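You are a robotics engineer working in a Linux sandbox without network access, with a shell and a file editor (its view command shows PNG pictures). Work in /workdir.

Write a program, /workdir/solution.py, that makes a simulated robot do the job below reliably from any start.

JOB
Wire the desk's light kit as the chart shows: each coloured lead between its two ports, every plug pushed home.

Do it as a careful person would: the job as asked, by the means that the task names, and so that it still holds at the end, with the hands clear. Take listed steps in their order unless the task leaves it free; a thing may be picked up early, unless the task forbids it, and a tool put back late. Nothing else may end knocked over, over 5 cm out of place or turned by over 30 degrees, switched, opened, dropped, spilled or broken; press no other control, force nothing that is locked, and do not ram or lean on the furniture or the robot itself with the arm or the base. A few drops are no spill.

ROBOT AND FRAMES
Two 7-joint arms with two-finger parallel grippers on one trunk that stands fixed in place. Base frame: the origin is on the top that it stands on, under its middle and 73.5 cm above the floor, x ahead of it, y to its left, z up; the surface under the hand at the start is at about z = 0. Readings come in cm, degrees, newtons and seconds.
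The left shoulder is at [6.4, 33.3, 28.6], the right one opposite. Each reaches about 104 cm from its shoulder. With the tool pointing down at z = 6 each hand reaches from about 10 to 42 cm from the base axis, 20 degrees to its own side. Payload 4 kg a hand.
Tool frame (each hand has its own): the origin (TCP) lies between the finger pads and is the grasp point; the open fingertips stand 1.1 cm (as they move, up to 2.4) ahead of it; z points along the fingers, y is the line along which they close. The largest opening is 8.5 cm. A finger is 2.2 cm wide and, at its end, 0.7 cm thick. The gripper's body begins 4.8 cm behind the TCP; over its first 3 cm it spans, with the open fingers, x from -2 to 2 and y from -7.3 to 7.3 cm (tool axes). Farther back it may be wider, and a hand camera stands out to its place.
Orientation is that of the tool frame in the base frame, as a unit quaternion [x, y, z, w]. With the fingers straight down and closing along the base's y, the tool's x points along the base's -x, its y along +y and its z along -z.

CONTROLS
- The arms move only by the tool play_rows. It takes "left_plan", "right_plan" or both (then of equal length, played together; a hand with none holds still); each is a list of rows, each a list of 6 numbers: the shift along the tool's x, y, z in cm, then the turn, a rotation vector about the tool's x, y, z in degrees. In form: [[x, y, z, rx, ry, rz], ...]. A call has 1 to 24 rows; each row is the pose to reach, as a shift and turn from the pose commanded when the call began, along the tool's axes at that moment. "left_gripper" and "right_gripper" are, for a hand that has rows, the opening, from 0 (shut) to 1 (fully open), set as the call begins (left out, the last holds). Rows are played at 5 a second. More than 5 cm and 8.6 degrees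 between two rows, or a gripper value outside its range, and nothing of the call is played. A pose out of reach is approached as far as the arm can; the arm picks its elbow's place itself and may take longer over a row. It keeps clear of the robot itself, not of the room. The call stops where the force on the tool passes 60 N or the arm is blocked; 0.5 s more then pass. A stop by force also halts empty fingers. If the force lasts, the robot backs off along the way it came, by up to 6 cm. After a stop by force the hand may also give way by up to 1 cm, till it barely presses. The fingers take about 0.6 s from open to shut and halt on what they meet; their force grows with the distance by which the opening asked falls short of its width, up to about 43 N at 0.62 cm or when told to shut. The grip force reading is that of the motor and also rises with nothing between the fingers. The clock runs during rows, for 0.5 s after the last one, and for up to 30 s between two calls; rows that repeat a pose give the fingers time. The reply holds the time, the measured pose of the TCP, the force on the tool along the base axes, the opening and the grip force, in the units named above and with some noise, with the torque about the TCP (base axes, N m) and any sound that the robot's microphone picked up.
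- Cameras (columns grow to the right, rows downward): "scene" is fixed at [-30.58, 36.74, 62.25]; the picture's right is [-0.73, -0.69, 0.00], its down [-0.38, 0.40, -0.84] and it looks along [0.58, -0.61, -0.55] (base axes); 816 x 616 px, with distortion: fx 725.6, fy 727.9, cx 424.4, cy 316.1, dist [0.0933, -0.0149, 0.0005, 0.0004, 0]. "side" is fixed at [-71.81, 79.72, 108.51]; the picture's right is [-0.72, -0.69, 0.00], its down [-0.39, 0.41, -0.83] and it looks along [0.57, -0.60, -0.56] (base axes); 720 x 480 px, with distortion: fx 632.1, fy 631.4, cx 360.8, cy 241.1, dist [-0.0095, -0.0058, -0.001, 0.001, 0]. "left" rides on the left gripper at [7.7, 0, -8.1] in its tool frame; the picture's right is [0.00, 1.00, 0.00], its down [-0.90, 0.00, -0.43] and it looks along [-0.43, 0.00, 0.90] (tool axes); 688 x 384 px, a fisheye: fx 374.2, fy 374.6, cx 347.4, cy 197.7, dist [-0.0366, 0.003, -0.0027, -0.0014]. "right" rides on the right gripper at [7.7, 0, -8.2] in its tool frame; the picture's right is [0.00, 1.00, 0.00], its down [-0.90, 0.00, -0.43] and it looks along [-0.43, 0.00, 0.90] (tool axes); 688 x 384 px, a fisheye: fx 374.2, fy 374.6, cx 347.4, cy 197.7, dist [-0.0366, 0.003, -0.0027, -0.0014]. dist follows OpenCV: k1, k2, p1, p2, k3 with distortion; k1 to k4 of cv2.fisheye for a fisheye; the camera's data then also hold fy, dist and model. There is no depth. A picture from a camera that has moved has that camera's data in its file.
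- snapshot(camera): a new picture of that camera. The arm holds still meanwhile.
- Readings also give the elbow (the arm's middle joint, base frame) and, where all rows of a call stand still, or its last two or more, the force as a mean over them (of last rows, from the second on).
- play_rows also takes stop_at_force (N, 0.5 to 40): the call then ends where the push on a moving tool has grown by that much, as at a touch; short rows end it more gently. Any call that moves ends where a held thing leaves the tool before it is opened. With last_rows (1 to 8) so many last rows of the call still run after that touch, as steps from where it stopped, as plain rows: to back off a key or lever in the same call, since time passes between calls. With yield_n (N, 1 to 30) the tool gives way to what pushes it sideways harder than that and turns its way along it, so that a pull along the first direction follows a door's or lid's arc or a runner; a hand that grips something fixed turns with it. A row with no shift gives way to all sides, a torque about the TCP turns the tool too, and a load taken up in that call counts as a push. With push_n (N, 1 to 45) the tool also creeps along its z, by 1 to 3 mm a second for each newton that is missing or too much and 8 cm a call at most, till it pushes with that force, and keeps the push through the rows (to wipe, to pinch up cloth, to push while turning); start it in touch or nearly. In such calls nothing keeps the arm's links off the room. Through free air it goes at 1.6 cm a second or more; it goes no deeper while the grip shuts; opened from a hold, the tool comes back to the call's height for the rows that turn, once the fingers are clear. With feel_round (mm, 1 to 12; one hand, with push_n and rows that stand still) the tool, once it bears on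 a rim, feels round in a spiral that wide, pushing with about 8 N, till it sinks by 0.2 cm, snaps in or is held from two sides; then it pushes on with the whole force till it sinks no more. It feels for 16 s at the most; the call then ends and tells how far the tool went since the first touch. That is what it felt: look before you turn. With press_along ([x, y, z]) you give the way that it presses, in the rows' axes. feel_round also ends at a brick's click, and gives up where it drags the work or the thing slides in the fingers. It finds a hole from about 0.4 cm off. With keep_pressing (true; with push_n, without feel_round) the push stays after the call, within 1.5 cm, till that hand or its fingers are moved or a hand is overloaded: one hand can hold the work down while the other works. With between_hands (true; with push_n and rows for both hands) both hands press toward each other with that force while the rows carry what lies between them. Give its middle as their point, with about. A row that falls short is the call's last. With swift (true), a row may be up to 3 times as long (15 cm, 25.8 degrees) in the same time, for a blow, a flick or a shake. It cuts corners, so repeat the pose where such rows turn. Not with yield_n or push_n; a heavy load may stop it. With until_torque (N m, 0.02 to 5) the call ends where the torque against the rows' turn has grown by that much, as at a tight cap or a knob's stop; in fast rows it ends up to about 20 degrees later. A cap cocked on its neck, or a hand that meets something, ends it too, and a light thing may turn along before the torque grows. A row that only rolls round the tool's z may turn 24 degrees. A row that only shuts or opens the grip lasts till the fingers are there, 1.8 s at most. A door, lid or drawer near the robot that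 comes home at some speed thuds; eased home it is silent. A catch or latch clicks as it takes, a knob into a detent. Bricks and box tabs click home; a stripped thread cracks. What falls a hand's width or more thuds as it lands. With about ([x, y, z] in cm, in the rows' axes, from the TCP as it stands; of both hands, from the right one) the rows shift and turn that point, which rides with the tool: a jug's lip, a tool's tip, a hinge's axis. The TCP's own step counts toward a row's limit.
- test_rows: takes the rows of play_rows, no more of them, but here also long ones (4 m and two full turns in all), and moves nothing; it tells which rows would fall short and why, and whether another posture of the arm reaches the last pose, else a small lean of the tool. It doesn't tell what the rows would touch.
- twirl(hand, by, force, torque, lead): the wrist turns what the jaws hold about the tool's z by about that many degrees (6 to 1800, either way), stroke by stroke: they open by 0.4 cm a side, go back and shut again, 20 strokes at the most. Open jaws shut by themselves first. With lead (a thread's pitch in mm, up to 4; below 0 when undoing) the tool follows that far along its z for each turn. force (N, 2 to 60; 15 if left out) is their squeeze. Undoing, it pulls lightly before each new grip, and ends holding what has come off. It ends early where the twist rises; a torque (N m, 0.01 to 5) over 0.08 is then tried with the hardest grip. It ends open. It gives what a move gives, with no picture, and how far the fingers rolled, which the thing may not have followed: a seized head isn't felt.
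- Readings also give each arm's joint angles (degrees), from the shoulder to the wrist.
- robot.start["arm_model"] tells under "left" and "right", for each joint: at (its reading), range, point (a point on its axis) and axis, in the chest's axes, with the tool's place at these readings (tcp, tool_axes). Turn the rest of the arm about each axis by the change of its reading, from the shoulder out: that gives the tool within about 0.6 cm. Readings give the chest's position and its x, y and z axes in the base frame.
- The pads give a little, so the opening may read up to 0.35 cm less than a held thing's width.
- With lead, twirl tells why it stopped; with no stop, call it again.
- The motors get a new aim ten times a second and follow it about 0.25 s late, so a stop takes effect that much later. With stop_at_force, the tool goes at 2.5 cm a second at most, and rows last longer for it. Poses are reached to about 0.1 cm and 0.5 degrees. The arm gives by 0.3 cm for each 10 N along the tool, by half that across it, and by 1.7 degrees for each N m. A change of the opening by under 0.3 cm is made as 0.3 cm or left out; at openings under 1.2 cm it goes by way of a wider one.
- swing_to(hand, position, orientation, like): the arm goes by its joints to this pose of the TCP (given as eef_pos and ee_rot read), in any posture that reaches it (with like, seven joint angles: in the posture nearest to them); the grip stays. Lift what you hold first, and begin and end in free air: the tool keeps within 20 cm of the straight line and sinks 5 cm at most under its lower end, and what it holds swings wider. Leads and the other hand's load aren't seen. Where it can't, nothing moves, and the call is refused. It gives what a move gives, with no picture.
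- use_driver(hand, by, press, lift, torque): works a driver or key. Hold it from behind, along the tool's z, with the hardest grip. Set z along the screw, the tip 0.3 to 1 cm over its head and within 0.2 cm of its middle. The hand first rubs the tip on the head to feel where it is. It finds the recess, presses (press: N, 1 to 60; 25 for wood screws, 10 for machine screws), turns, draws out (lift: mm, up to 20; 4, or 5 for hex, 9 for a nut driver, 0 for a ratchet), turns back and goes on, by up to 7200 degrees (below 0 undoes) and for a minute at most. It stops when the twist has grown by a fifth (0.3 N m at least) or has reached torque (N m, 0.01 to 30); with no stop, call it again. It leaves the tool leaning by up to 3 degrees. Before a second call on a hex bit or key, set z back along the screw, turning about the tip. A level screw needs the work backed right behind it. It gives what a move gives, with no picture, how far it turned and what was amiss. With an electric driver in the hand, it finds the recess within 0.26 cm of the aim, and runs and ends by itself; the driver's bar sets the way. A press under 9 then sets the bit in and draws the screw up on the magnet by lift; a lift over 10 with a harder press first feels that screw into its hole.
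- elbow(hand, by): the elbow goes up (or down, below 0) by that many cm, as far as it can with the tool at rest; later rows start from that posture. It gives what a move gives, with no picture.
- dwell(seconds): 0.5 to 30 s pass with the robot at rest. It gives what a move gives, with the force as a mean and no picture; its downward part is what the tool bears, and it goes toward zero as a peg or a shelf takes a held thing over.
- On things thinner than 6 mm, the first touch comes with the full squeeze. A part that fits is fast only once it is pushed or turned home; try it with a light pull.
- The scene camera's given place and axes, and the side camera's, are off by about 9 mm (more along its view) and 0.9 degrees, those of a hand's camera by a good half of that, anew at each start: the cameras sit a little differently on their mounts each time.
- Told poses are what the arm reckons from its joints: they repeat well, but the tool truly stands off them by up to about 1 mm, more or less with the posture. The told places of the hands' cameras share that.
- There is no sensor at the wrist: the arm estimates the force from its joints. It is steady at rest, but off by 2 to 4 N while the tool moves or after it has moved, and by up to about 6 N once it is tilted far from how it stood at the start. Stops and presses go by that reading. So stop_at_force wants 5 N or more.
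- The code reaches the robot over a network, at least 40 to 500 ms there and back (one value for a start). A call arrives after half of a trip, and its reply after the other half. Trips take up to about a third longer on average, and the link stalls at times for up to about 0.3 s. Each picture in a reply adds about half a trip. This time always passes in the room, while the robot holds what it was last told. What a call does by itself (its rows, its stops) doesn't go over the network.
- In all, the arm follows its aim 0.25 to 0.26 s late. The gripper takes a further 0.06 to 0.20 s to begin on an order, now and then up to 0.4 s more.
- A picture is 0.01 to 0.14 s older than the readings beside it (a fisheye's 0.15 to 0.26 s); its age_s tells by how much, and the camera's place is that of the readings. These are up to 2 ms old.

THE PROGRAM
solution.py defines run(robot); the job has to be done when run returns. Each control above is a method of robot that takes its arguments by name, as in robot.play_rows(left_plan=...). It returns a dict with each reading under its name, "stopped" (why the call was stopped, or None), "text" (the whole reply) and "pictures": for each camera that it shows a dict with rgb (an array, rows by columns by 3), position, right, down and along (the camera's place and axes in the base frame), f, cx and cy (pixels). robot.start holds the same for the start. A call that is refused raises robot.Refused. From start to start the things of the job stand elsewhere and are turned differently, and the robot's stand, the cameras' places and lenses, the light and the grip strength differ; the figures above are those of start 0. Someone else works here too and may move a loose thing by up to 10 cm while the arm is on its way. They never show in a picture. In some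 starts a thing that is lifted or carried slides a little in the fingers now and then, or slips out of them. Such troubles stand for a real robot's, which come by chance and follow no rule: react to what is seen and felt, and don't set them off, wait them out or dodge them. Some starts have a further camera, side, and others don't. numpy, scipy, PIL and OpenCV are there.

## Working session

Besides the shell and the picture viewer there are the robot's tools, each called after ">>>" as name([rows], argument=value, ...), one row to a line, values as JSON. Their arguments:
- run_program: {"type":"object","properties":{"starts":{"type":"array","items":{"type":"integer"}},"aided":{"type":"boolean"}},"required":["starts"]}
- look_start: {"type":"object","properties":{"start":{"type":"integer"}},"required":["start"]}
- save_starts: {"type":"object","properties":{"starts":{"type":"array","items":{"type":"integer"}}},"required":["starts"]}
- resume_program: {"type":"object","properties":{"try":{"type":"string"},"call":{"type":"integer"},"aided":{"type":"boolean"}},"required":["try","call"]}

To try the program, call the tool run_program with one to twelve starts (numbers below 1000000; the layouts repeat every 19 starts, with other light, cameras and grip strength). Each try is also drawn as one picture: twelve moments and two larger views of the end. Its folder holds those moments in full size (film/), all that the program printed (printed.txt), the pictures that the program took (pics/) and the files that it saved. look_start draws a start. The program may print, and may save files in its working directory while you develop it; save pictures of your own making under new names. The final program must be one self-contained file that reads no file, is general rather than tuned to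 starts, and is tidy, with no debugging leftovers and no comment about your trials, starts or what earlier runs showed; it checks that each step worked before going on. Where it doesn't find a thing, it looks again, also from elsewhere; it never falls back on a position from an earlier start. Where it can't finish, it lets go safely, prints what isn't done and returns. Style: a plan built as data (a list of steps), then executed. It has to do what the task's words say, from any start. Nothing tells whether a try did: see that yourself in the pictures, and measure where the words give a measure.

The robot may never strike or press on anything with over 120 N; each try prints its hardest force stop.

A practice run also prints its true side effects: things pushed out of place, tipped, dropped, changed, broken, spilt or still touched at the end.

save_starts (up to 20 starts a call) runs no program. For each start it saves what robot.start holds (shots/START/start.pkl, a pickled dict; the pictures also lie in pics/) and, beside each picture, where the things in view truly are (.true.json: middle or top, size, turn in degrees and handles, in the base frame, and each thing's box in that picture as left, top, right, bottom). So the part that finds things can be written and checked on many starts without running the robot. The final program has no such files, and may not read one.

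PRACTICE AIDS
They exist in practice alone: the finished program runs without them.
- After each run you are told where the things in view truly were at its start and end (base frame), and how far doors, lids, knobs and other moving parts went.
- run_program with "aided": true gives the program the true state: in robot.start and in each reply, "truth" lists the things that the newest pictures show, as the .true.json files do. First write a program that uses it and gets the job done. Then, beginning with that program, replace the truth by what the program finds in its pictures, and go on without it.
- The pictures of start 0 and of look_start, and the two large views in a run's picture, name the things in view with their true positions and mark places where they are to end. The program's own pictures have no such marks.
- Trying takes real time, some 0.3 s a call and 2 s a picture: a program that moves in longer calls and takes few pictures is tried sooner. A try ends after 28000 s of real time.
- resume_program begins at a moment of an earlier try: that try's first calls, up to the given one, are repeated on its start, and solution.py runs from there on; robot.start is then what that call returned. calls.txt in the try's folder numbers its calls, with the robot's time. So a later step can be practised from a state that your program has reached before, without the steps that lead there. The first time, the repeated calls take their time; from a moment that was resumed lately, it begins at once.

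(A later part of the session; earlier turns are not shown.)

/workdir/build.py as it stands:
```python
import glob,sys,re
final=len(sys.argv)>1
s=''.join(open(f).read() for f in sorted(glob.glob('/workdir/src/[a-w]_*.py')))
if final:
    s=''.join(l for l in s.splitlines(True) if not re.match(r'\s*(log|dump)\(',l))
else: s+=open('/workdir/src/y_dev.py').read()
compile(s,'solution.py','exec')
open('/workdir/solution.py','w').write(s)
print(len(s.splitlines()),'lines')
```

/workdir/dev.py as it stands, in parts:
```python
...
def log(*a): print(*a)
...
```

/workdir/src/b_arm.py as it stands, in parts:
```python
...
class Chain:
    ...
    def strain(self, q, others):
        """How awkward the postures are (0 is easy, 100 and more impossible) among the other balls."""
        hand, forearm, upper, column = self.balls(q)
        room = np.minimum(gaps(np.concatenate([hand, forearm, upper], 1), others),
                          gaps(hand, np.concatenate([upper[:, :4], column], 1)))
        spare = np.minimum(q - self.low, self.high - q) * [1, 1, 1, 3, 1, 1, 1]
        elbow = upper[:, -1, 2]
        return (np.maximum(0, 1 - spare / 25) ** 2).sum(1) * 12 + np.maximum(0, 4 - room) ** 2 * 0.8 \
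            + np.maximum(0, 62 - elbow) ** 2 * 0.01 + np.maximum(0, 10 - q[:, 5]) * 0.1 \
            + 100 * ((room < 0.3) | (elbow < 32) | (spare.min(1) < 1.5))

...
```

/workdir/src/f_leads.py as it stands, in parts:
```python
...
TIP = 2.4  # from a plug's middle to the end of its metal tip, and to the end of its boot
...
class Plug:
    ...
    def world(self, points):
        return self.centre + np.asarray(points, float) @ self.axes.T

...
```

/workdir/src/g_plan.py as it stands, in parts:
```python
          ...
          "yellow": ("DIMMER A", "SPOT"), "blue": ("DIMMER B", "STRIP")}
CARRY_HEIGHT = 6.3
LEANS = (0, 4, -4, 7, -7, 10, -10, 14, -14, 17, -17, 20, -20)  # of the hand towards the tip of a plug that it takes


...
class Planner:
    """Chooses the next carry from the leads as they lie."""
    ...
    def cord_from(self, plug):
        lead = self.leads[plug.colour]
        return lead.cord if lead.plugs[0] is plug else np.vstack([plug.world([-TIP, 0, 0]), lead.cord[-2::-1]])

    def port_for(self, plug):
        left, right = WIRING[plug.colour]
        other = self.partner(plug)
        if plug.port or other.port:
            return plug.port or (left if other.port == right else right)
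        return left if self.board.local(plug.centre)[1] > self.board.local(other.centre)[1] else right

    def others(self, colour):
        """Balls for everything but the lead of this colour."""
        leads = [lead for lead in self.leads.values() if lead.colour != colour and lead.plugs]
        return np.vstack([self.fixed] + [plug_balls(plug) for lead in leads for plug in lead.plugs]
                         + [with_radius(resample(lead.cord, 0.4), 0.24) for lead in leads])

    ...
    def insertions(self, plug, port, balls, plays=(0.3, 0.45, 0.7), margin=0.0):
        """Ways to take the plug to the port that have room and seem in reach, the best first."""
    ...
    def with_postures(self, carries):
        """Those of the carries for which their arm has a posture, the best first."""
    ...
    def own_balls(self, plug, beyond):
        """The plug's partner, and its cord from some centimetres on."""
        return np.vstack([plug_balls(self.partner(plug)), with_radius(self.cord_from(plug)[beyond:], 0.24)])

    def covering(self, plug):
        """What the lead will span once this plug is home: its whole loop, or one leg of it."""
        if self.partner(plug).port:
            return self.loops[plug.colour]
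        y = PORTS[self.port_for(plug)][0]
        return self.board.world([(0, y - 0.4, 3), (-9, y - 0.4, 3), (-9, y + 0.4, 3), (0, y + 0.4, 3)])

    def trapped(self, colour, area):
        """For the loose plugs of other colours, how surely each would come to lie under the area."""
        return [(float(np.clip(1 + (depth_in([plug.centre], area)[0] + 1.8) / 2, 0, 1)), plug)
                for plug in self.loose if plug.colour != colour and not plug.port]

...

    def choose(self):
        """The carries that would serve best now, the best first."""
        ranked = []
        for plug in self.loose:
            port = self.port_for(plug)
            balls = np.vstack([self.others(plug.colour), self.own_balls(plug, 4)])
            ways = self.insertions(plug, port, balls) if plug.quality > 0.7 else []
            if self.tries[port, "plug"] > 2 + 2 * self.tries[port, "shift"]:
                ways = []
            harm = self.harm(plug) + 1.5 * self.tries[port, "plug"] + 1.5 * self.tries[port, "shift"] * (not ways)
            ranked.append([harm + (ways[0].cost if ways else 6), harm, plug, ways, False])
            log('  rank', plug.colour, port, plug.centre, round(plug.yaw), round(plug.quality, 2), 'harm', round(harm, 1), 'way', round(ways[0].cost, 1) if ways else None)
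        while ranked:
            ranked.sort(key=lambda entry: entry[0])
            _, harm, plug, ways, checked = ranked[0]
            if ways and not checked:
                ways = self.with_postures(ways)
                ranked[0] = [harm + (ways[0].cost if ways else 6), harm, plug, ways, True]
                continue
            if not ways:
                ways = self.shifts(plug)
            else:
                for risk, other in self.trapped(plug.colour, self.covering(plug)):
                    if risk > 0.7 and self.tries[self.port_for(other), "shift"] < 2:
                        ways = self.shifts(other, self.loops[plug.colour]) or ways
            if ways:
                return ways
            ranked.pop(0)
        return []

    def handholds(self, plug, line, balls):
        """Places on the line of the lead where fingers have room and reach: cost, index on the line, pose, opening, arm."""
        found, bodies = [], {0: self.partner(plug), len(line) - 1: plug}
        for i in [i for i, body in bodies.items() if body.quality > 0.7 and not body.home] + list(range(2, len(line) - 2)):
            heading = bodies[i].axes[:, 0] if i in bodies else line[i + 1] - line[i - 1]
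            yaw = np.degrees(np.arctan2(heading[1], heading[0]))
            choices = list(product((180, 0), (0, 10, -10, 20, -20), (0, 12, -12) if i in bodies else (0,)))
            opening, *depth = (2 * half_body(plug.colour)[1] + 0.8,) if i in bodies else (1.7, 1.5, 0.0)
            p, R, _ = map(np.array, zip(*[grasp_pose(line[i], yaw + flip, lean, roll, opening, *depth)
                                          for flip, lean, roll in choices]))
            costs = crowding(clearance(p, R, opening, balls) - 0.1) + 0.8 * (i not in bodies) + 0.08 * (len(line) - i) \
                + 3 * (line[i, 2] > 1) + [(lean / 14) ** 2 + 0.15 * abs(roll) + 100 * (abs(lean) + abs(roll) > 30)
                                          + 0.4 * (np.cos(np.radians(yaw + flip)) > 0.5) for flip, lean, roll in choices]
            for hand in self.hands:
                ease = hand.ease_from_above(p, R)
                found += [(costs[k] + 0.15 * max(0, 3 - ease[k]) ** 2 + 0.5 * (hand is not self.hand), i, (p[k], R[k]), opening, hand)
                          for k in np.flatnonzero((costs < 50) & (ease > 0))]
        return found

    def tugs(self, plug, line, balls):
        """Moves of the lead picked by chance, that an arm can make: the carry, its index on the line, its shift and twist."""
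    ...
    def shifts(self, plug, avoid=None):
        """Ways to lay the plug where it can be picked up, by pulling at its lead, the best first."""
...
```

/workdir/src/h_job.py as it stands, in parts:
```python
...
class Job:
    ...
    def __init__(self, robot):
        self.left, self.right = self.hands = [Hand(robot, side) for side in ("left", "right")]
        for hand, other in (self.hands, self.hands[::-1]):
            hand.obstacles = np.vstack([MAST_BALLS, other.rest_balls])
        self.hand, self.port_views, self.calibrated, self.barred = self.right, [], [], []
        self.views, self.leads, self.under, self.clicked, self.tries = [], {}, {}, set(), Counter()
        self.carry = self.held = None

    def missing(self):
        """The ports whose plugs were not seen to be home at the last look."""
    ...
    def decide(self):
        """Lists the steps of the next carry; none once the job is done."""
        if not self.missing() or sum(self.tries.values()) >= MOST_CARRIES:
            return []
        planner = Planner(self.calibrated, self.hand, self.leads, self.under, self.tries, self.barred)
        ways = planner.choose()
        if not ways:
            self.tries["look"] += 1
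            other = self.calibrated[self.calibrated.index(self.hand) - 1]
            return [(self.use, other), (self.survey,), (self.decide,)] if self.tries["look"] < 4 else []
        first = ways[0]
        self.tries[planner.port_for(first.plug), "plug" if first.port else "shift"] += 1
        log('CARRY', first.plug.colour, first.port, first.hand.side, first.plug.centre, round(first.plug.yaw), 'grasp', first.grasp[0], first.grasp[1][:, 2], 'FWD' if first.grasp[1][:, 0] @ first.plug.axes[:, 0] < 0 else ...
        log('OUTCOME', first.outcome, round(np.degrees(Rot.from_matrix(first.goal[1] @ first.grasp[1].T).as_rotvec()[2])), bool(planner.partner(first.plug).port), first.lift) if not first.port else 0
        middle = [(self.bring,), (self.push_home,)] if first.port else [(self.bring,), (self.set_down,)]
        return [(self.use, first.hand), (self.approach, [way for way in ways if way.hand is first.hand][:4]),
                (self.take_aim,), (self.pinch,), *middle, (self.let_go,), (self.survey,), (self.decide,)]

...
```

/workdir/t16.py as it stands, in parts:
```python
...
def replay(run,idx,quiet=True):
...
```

View /workdir/v/a.png

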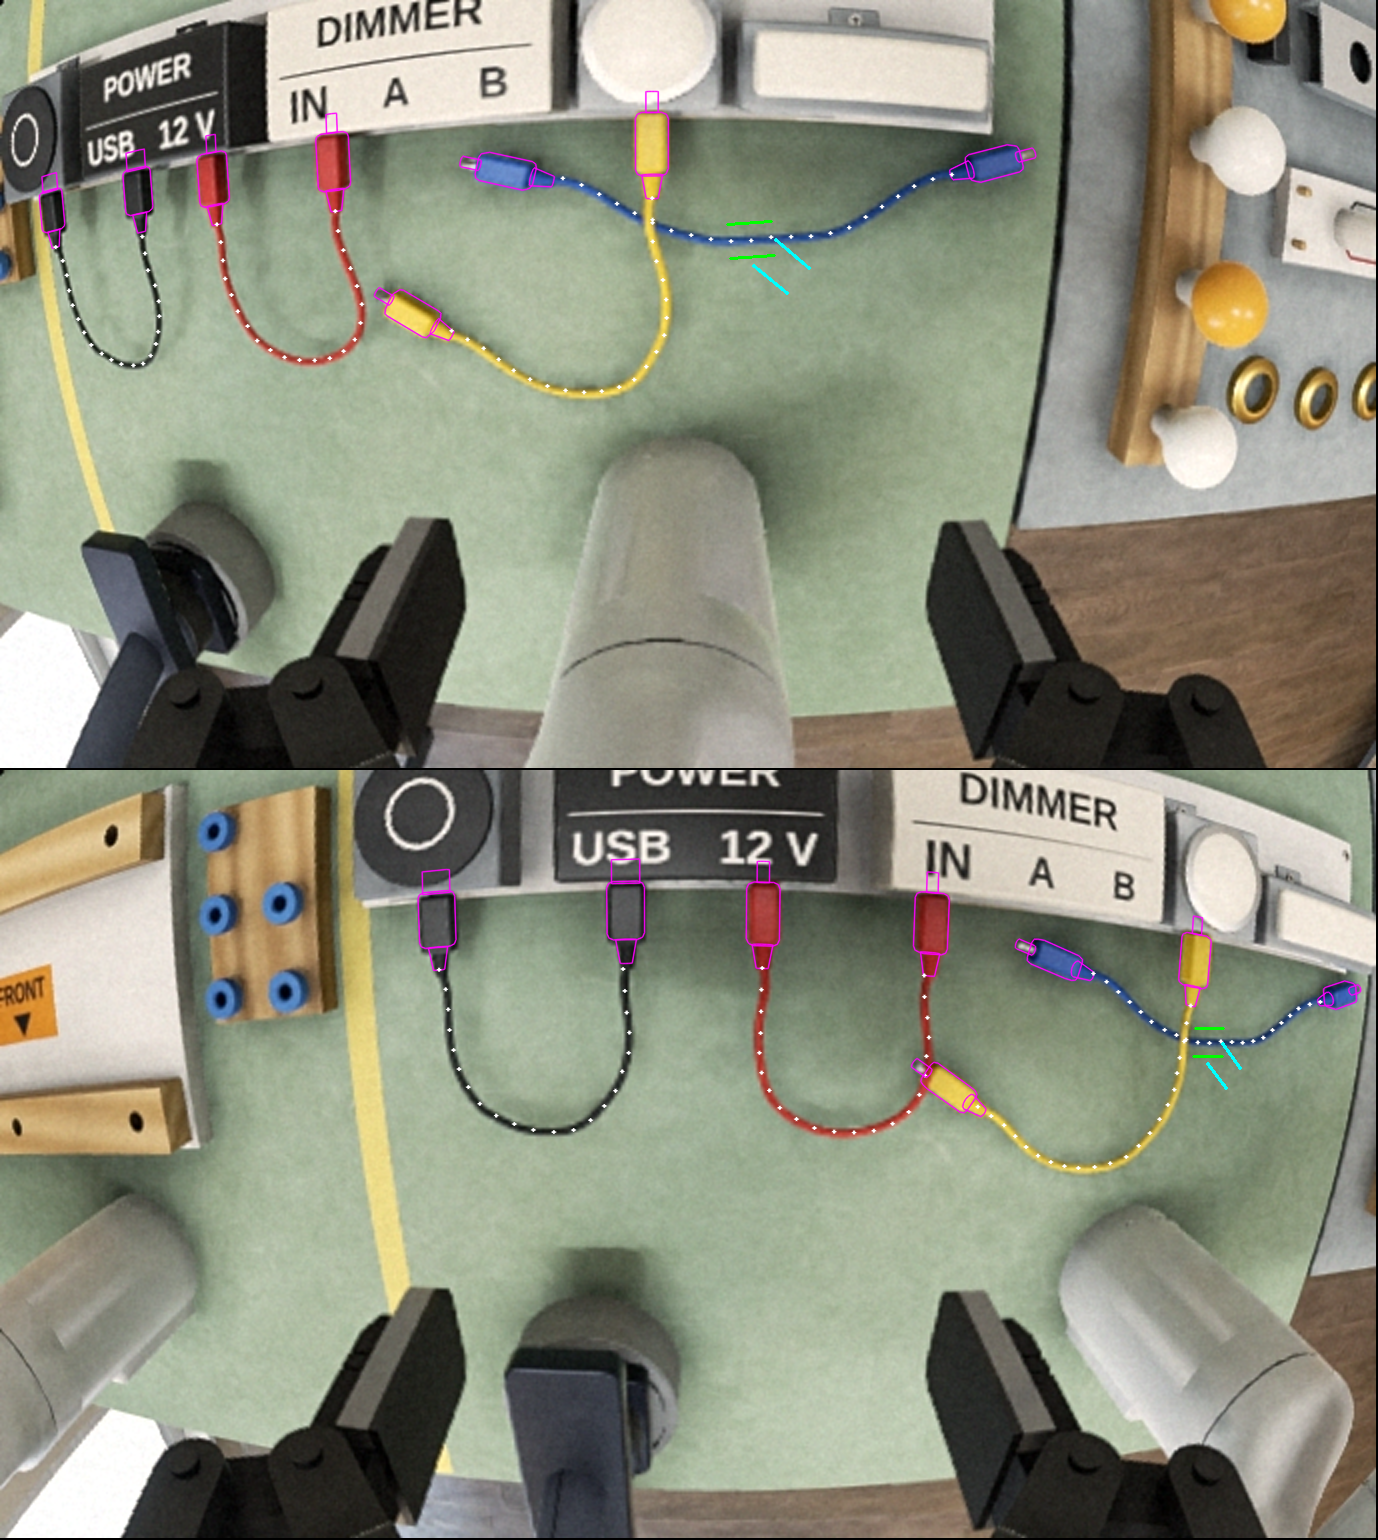

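```bash
cd /workdir && cat > t32.py <<'EOF'
from t16 import *
run=sys.argv[1];idx=list(map(int,sys.argv[2].split(',')))
J,V,S=replay(run,idx)
P=Planner(J.hands,J.hand,J.leads,J.under,Counter(),[])
print(vars(J.hand.board))
for plug in P.loose:
    if plug.colour!=sys.argv[3]: continue
    print('== plug',plug.centre,round(plug.yaw))
    colour, port, balls, partner = plug.colour, P.port_for(plug), P.others(plug.colour), P.partner(plug)
    line = np.vstack([partner.centre, partner.world([-TIP, 0, 0]), P.cord_from(plug)[-2::-1], plug.centre])
    H=P.handholds(plug,line,balls)
    for i in range(len(line)):
        for h in J.hands:
            m=[x for x in H if x[1]==i and x[4] is h]
            if m: print(i,line[i],h.side,len(m),round(min(x[0] for x in m),1))
    T=P.tugs(plug,line,balls)
    print(len(T),Counter((t[0].hand.side,t[1]) for t in T))
    wp=P.with_postures
    def spy(c):
        for x in c[:12]: print('   ',x.hand.side,x.grasp[0],x.goal[0],round(x.cost,1),x.outcome)
        r=wp(c);print('  postures',len(c),len(r));return r
    P.with_postures=spy
    w=P.shifts(plug)
    P.with_postures=wp
    for x in w[:3]: print(' ->',x.hand.side,x.grasp[0],x.goal[0],round(x.cost,1),x.outcome)
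EOF
python t32.py 014_start129 36,37 blue
```

```text
{'x': np.float64(27.493087619680118), 'y': np.float64(-21.06104532668106), 'yaw': np.float64(0.04568273739827282), 'axes': array([[ 1., -0.,  0.],
       [ 0.,  1.,  0.],
       [ 0.,  0.,  1.]])}
== plug [ 25.71 -49.02   0.7 ] -71
11 [ 21.1  -36.71   0.22] left 4 4.2
12 [ 21.29 -37.69   0.22] left 2 6.3
15 [ 21.57 -40.67   0.22] left 4 4.4
16 [ 21.89 -41.62   0.22] left 1 3.9
17 [ 22.46 -42.44   0.22] left 1 4.6
500 Counter({('left', 11): 242, ('left', 15): 127, ('left', 12): 53, ('left', 16): 48, ('left', 17): 30})
    left [ 21.7  -41.25   2.58] [ 19.11 -41.94   2.73] 6.6 (array([ 20.6 , -50.61,   0.7 ]), -88, np.float64(1.0613238676518857), np.float64(0.9))
    left [ 21.7  -41.25   2.58] [ 20.14 -39.53   2.73] 6.8 (array([ 21.32, -48.25,   0.7 ]), -90, np.float64(1.5447094417913894), np.float64(0.65))
    left [ 21.46 -40.27   2.58] [ 19.6  -38.79   2.73] 7.6 (array([ 21.29, -48.34,   0.7 ]), -85, np.float64(1.5447094417913894), np.float64(0.9))
    left [ 21.7  -41.25   2.58] [ 20.5  -39.31   2.73] 8.5 (array([ 21.53, -48.05,   0.7 ]), -91, np.float64(1.733031408185464), np.float64(0.9))
    left [ 21.34 -39.82   2.65] [ 19.65 -38.06   2.8 ] 8.6 (array([ 20.92, -48.07,   0.7 ]), -86, np.float64(1.5447094417913894), np.float64(0.9))
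    left [ 21.46 -40.27   2.58] [ 19.99 -42.68   2.73] 9.5 (array([ 24.6 , -51.26,   0.7 ]), -66, np.float64(3.657091147478272), np.float64(0.9))
    left [ 21.05 -36.3    2.58] [ 18.92 -41.4    2.73] 10.0 (array([ 25.66, -51.95,   0.7 ]), -45, np.float64(4.1879830033363366), np.float64(0.65))
    left [ 21.46 -40.27   2.58] [ 19.65 -40.59   2.73] 10.2 (array([ 23.24, -49.62,   0.7 ]), -73, np.float64(3.68202404409635), np.float64(0.9))
    left [ 21.05 -36.3    2.58] [ 18.79 -40.45   2.73] 10.4 (array([ 25.97, -51.29,   0.7 ]), -47, np.float64(4.192218201379124), np.float64(1.28229763035166))
    left [ 21.46 -40.27   2.58] [ 18.81 -37.79   2.73] 10.6 (array([ 21.58, -47.15,   0.7 ]), -78, np.float64(4.274047812819837), np.float64(1.15))
    left [ 21.34 -39.82   2.65] [ 19.86 -40.33   2.8 ] 10.6 (array([ 22.8 , -49.98,   0.7 ]), -76, np.float64(3.68202404409635), np.float64(0.9))
    left [ 21.46 -40.27   2.58] [ 20.3  -41.79   2.73] 10.7 (array([ 24.13, -50.73,   0.7 ]), -71, np.float64(3.6553921381032106), np.float64(1.4039408166759682))
  postures 39 28
 -> left [ 21.7  -41.25   2.58] [ 19.11 -41.94   2.73] 8.0 (array([ 20.6 , -50.61,   0.7 ]), -88, np.float64(1.0613238676518857), np.float64(0.9))
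 -> left [ 21.7  -41.25   2.58] [ 20.14 -39.53   2.73] 8.1 (array([ 21.32, -48.25,   0.7 ]), -90, np.float64(1.5447094417913894), np.float64(0.65))
 -> left [ 21.46 -40.27   2.58] [ 19.6  -38.79   2.73] 8.7 (array([ 21.29, -48.34,   0.7 ]), -85, np.float64(1.5447094417913894), np.float64(0.9))
== plug [ 24.79 -24.67   0.7 ] 75
6 [ 22.46 -42.44   0.22] left 1 5.5
7 [ 21.89 -41.62   0.22] left 1 4.6
8 [ 21.57 -40.67   0.22] left 4 5.0
11 [ 21.29 -37.69   0.22] left 2 6.3
12 [ 21.1  -36.71   0.22] left 4 4.1
500 Counter({('left', 12): 269, ('left', 8): 105, ('left', 11): 68, ('left', 7): 39, ('left', 6): 19})
    left [ 21.05 -36.3    2.58] [ 19.97 -40.21   2.73] 18.1 (array([ 24.13, -28.57,   0.7 ]), 70, np.float64(12.6), np.float64(0.65))
    left [ 21.05 -36.3    2.58] [ 19.6  -38.55   2.73] 18.2 (array([ 24.25, -27.1 ,   0.7 ]), 68, np.float64(12.6), np.float64(0.9339673479796861))
    left [ 21.05 -36.3    2.58] [ 20.16 -39.43   2.73] 18.2 (array([ 24.19, -27.75,   0.7 ]), 72, np.float64(12.6), np.float64(0.9))
    left [ 21.05 -36.3    2.58] [ 19.18 -39.4    2.73] 18.3 (array([ 23.88, -27.97,   0.7 ]), 67, np.float64(12.6), np.float64(0.9))
    left [ 21.05 -36.3    2.58] [ 18.82 -39.39   2.73] 18.3 (array([ 23.97, -28.15,   0.7 ]), 64, np.float64(12.6), np.float64(0.9))
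    left [ 21.7  -41.25   2.58] [ 20.43 -37.76   2.73] 18.4 (array([ 25.69, -21.82,   0.7 ]), 63, np.float64(12.6), np.float64(0.65))
    left [ 21.05 -36.3    2.58] [ 20.38 -39.13   2.73] 18.4 (array([ 25.57, -28.05,   0.7 ]), 62, np.float64(12.6), np.float64(0.9))
    left [ 21.7  -41.25   2.58] [ 21.42 -36.61   2.73] 18.5 (array([ 25.55, -20.96,   0.7 ]), 60, np.float64(12.6), np.float64(0.65))
    left [ 21.7  -41.25   2.58] [ 20.44 -36.13   2.73] 18.8 (array([ 25.95, -20.72,   0.7 ]), 57, np.float64(12.6), np.float64(0.9))
    left [ 21.05 -36.3    2.58] [ 18.82 -37.59   2.73] 18.9 (array([ 25.17, -27.08,   0.7 ]), 55, np.float64(12.6), np.float64(1.329778402170887))
    left [ 21.46 -40.27   2.58] [ 20.7  -37.33   2.73] 19.0 (array([ 25.75, -22.03,   0.7 ]), 69, np.float64(12.6), np.float64(0.9))
    left [ 21.05 -36.3    2.58] [ 20.37 -39.95   2.73] 19.1 (array([ 24.35, -28.26,   0.7 ]), 71, np.float64(12.6), np.float64(0.9))
  postures 35 28
 -> left [ 21.05 -36.3    2.58] [ 19.97 -40.21   2.73] 19.0 (array([ 24.13, -28.57,   0.7 ]), 70, np.float64(12.6), np.float64(0.65))
 -> left [ 21.05 -36.3    2.58] [ 20.16 -39.43   2.73] 19.1 (array([ 24.19, -27.75,   0.7 ]), 72, np.float64(12.6), np.float64(0.9))
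 -> left [ 21.05 -36.3    2.58] [ 20.38 -39.13   2.73] 19.4 (array([ 25.57, -28.05,   0.7 ]), 62, np.float64(12.6), np.float64(0.9))
```

```bash
cd /workdir && python - <<'EOF'
import re
p='src/g_plan.py';s=open(p).read()
a=s.index('    def choose(self):');b=s.index('    def handholds(self')
new='''    def choose(self):
        """The carries that would serve best now, the best first."""
        ranked = []
        for plug in self.loose:
            port = self.port_for(plug)
            balls = np.vstack([self.others(plug.colour), self.own_balls(plug, 4)])
            worth_trying = plug.quality > 0.7 and self.tries[port, "plug"] <= 2 + 2 * self.tries[port, "shift"]
            ways = self.insertions(plug, port, balls) if worth_trying else []
            harm = self.harm(plug) + 1.5 * self.tries[port, "plug"] + 1.5 * self.tries[port, "shift"] * (not ways)
            ranked.append((harm + (ways[0].cost if ways else SHIFT_COST), harm, plug, ways))
            log('  rank', plug.colour, port, plug.centre, round(plug.yaw), round(plug.quality, 2), 'harm', round(harm, 1), 'way', round(ways[0].cost, 1) if ways else None)
        lowest, best = np.inf, []
        for estimate, harm, plug, ways in sorted(ranked, key=lambda entry: entry[0]):
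            if estimate < lowest:
                cost, ways = self.work_out(plug, self.with_postures(ways))
                if harm + cost < lowest:
                    lowest, best = harm + cost, ways
        return best

    def work_out(self, plug, ways):
        """The cost and the carries of dealing with this plug next, which may mean moving it, or one in its way, first."""
        if not ways:
            ways = self.shifts(plug)
            return max(SHIFT_COST, ways[0].cost - 4) if ways else np.inf, ways
        for risk, other in self.trapped(plug.colour, self.covering(plug)):
            if risk > 0.7 and self.tries[self.port_for(other), "shift"] < 2:
                freeing = self.shifts(other, self.loops[plug.colour])
                return (ways[0].cost, freeing) if freeing and freeing[0].cost < 15 else (ways[0].cost + 8, ways)
        return ways[0].cost, ways

'''
s=s[:a]+new+s[b:]
s=s.replace('CARRY_HEIGHT = 6.3\n','CARRY_HEIGHT = 6.3\nSHIFT_COST = 6.0  # how the least detour of laying a lead elsewhere compares with an awkward grasp\n')
open(p,'w').write(s)
p='src/h_job.py';s=open(p).read()
s=s.replace('''        first = ways[0]
''','''        first, self.vain_looks = ways[0], 0
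''').replace('''            self.tries["look"] += 1
''','''            self.tries["look"] += 1
            self.vain_looks += 1
''').replace('if self.tries["look"] < 4 else []','if self.vain_looks < 4 else []').replace('''        self.carry = self.held = None

    def missing''','''        self.carry, self.held, self.vain_looks = None, None, 0

    def missing''')
open(p,'w').write(s)
EOF
for st in 36,37 42,43 50,51 53,54 73,74; do echo == $st; python t16.py 014_start129 $st 2>&1 | tail -7|cut -c1-230; done; python build.py
```

```text
== 36,37
  rank yellow DIMMER A [ 17.6  -19.11   0.7 ] 59 0.97 harm 11.5 way 2.3
  rank blue STRIP [ 25.71 -49.02   0.7 ] -71 0.99 harm 10.5 way None
  rank blue DIMMER B [ 24.79 -24.67   0.7 ] 75 0.98 harm 17.5 way None
4.005364656448364 {'black': set(), 'red': set(), 'yellow': set(), 'blue': {'yellow'}}
-> blue None left [ 21.7  -41.25   2.58] [ 0.08 -0.16 -0.98] [ 19.11 -41.94   2.73] [ 21.89 -41.62   0.22] 8.0 1.7 0.0 [ 76.  66. -13.  33.  16.  73. -21.] (array([ 20.6 , -50.61,   0.7 ]), -88, np.float64(1.0613238676518857), np.
-> blue None left [ 21.7  -41.25   2.58] [ 0.08 -0.16 -0.98] [ 20.14 -39.53   2.73] [ 21.89 -41.62   0.22] 8.1 1.7 0.0 [ 76.  66. -13.  33.  16.  73. -21.] (array([ 21.32, -48.25,   0.7 ]), -90, np.float64(1.5447094417913894), np.
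-> blue None left [ 21.46 -40.27   2.58] [ 0.04 -0.17 -0.98] [ 19.6  -38.79   2.73] [ 21.57 -40.67   0.22] 8.7 1.7 0.0 [77. 62. -3. 40.  4. 68. -4.] (array([ 21.29, -48.34,   0.7 ]), -85, np.float64(1.5447094417913894), np.float64
== 42,43
  rank yellow DIMMER A [ 17.68 -18.99   0.7 ] 59 0.97 harm 11.5 way 1.7
  rank blue STRIP [ 25.36 -49.34   0.7 ] -53 0.99 harm 9.5 way None
  rank blue DIMMER B [ 20.03 -27.04   0.7 ] 71 0.98 harm 17.5 way 0.1
2.9332115650177 {'black': set(), 'red': set(), 'yellow': set(), 'blue': {'yellow'}}
-> blue None left [ 20.14 -26.71   2.66] [-0.06 -0.16 -0.98] [ 11.28 -19.79   2.81] None 5.6 2.2 0.0 [ 65.  45. -15.  78.   6.  49.  31.] (array([ 11.65, -20.03,   0.7 ]), 115, np.float64(0.38555448252853874), np.float64(1.5))
-> blue None left [ 20.14 -26.71   2.66] [-0.06 -0.16 -0.98] [ 11.93 -19.63   2.81] None 5.8 2.2 0.0 [ 65.  45. -15.  78.   6.  49.  31.] (array([ 11.97, -20.02,   0.7 ]), 98, np.float64(0.7903808005987873), np.float64(1.5))
-> blue None left [ 20.03 -27.04   2.51] [ 0.  0. -1.] [ 12.29 -16.18   2.66] None 7.0 2.2 0.0 [  80.   51.    6.   62.   -5.   67. -145.] (array([ 12.25, -16.09,   0.7 ]), 79, np.float64(0.4541008094546187), np.float64(0.0))
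== 50,51
  rank blue STRIP [ 21.21 -42.24   0.7 ] -60 0.99 harm 0.0 way 2.7
0.0940699577331543 {'black': set(), 'red': set(), 'yellow': set(), 'blue': {'yellow'}}
-> blue STRIP left [ 20.73 -41.39   2.59] [ 0.06 -0.11 -0.99] [ 25.14 -37.83   5.56] None 4.8 2.8 -10 [ 77.  72. -23.  19.  24.  84. -24.] None
== 53,54
  rank blue STRIP [ 16.46 -43.31   0.7 ] -87 0.98 harm 0.0 way 2.5
1.5377156734466553 {'black': set(), 'red': set(), 'yellow': set(), 'blue': {'yellow'}}
-> blue None left [ 16.92 -42.87   2.98] [-0.19 -0.18 -0.96] [ 18.88 -41.33   3.13] None 10.5 2.2 0.0 [  82.   72.   44.   24.  -56.   86. -160.] (array([ 18.47, -42.  ,   0.7 ]), -70, np.float64(3.8074313927042747), np.float64(1.
-> blue None left [ 16.92 -42.87   2.98] [-0.19 -0.18 -0.96] [ 19.22 -43.17   3.13] None 10.7 2.2 0.0 [ 75.  70.   2.  23. -15.  80.  13.] (array([ 18.89, -43.77,   0.7 ]), -73, np.float64(4.616374620564904), np.float64(0.83698835
-> blue None left [ 16.92 -42.87   2.98] [-0.19 -0.18 -0.96] [ 18.87 -43.89   3.13] None 10.9 2.2 0.0 [ 75.  70.   2.  23. -15.  80.  13.] (array([ 18.51, -44.38,   0.7 ]), -79, np.float64(4.616374620564904), np.float64(1.04451478
== 73,74
  rank blue STRIP [ 14.43 -42.95   0.7 ] -94 0.98 harm 0.0 way None
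1.3461134433746338 {'black': set(), 'red': set(), 'yellow': set(), 'blue': {'yellow'}}
-> blue None left [ 14.94 -42.57   2.98] [-0.22 -0.16 -0.96] [ 19.1  -41.85   3.13] None 11.4 2.2 0.0 [ 76.  72.   0.  19. -15.  84.  18.] (array([ 18.72, -42.5 ,   0.7 ]), -69, np.float64(4.218760768782512), np.float64(0.5))
-> blue None left [ 14.94 -42.57   2.98] [-0.22 -0.16 -0.96] [ 18.72 -41.38   3.13] None 11.6 2.2 0.0 [  81.   72.   40.   20.  -53.   88. -156.] (array([ 18.27, -42.05,   0.7 ]), -70, np.float64(4.021708355376288), np.float64(0.7
-> blue None left [ 14.94 -42.57   2.98] [-0.22 -0.16 -0.96] [ 18.76 -40.93   3.13] None 11.8 2.2 0.0 [  81.   72.   40.   20.  -53.   88. -156.] (array([ 18.35, -41.67,   0.7 ]), -67, np.float64(4.089262634368389), np.float64(0.7
1454 lines
```

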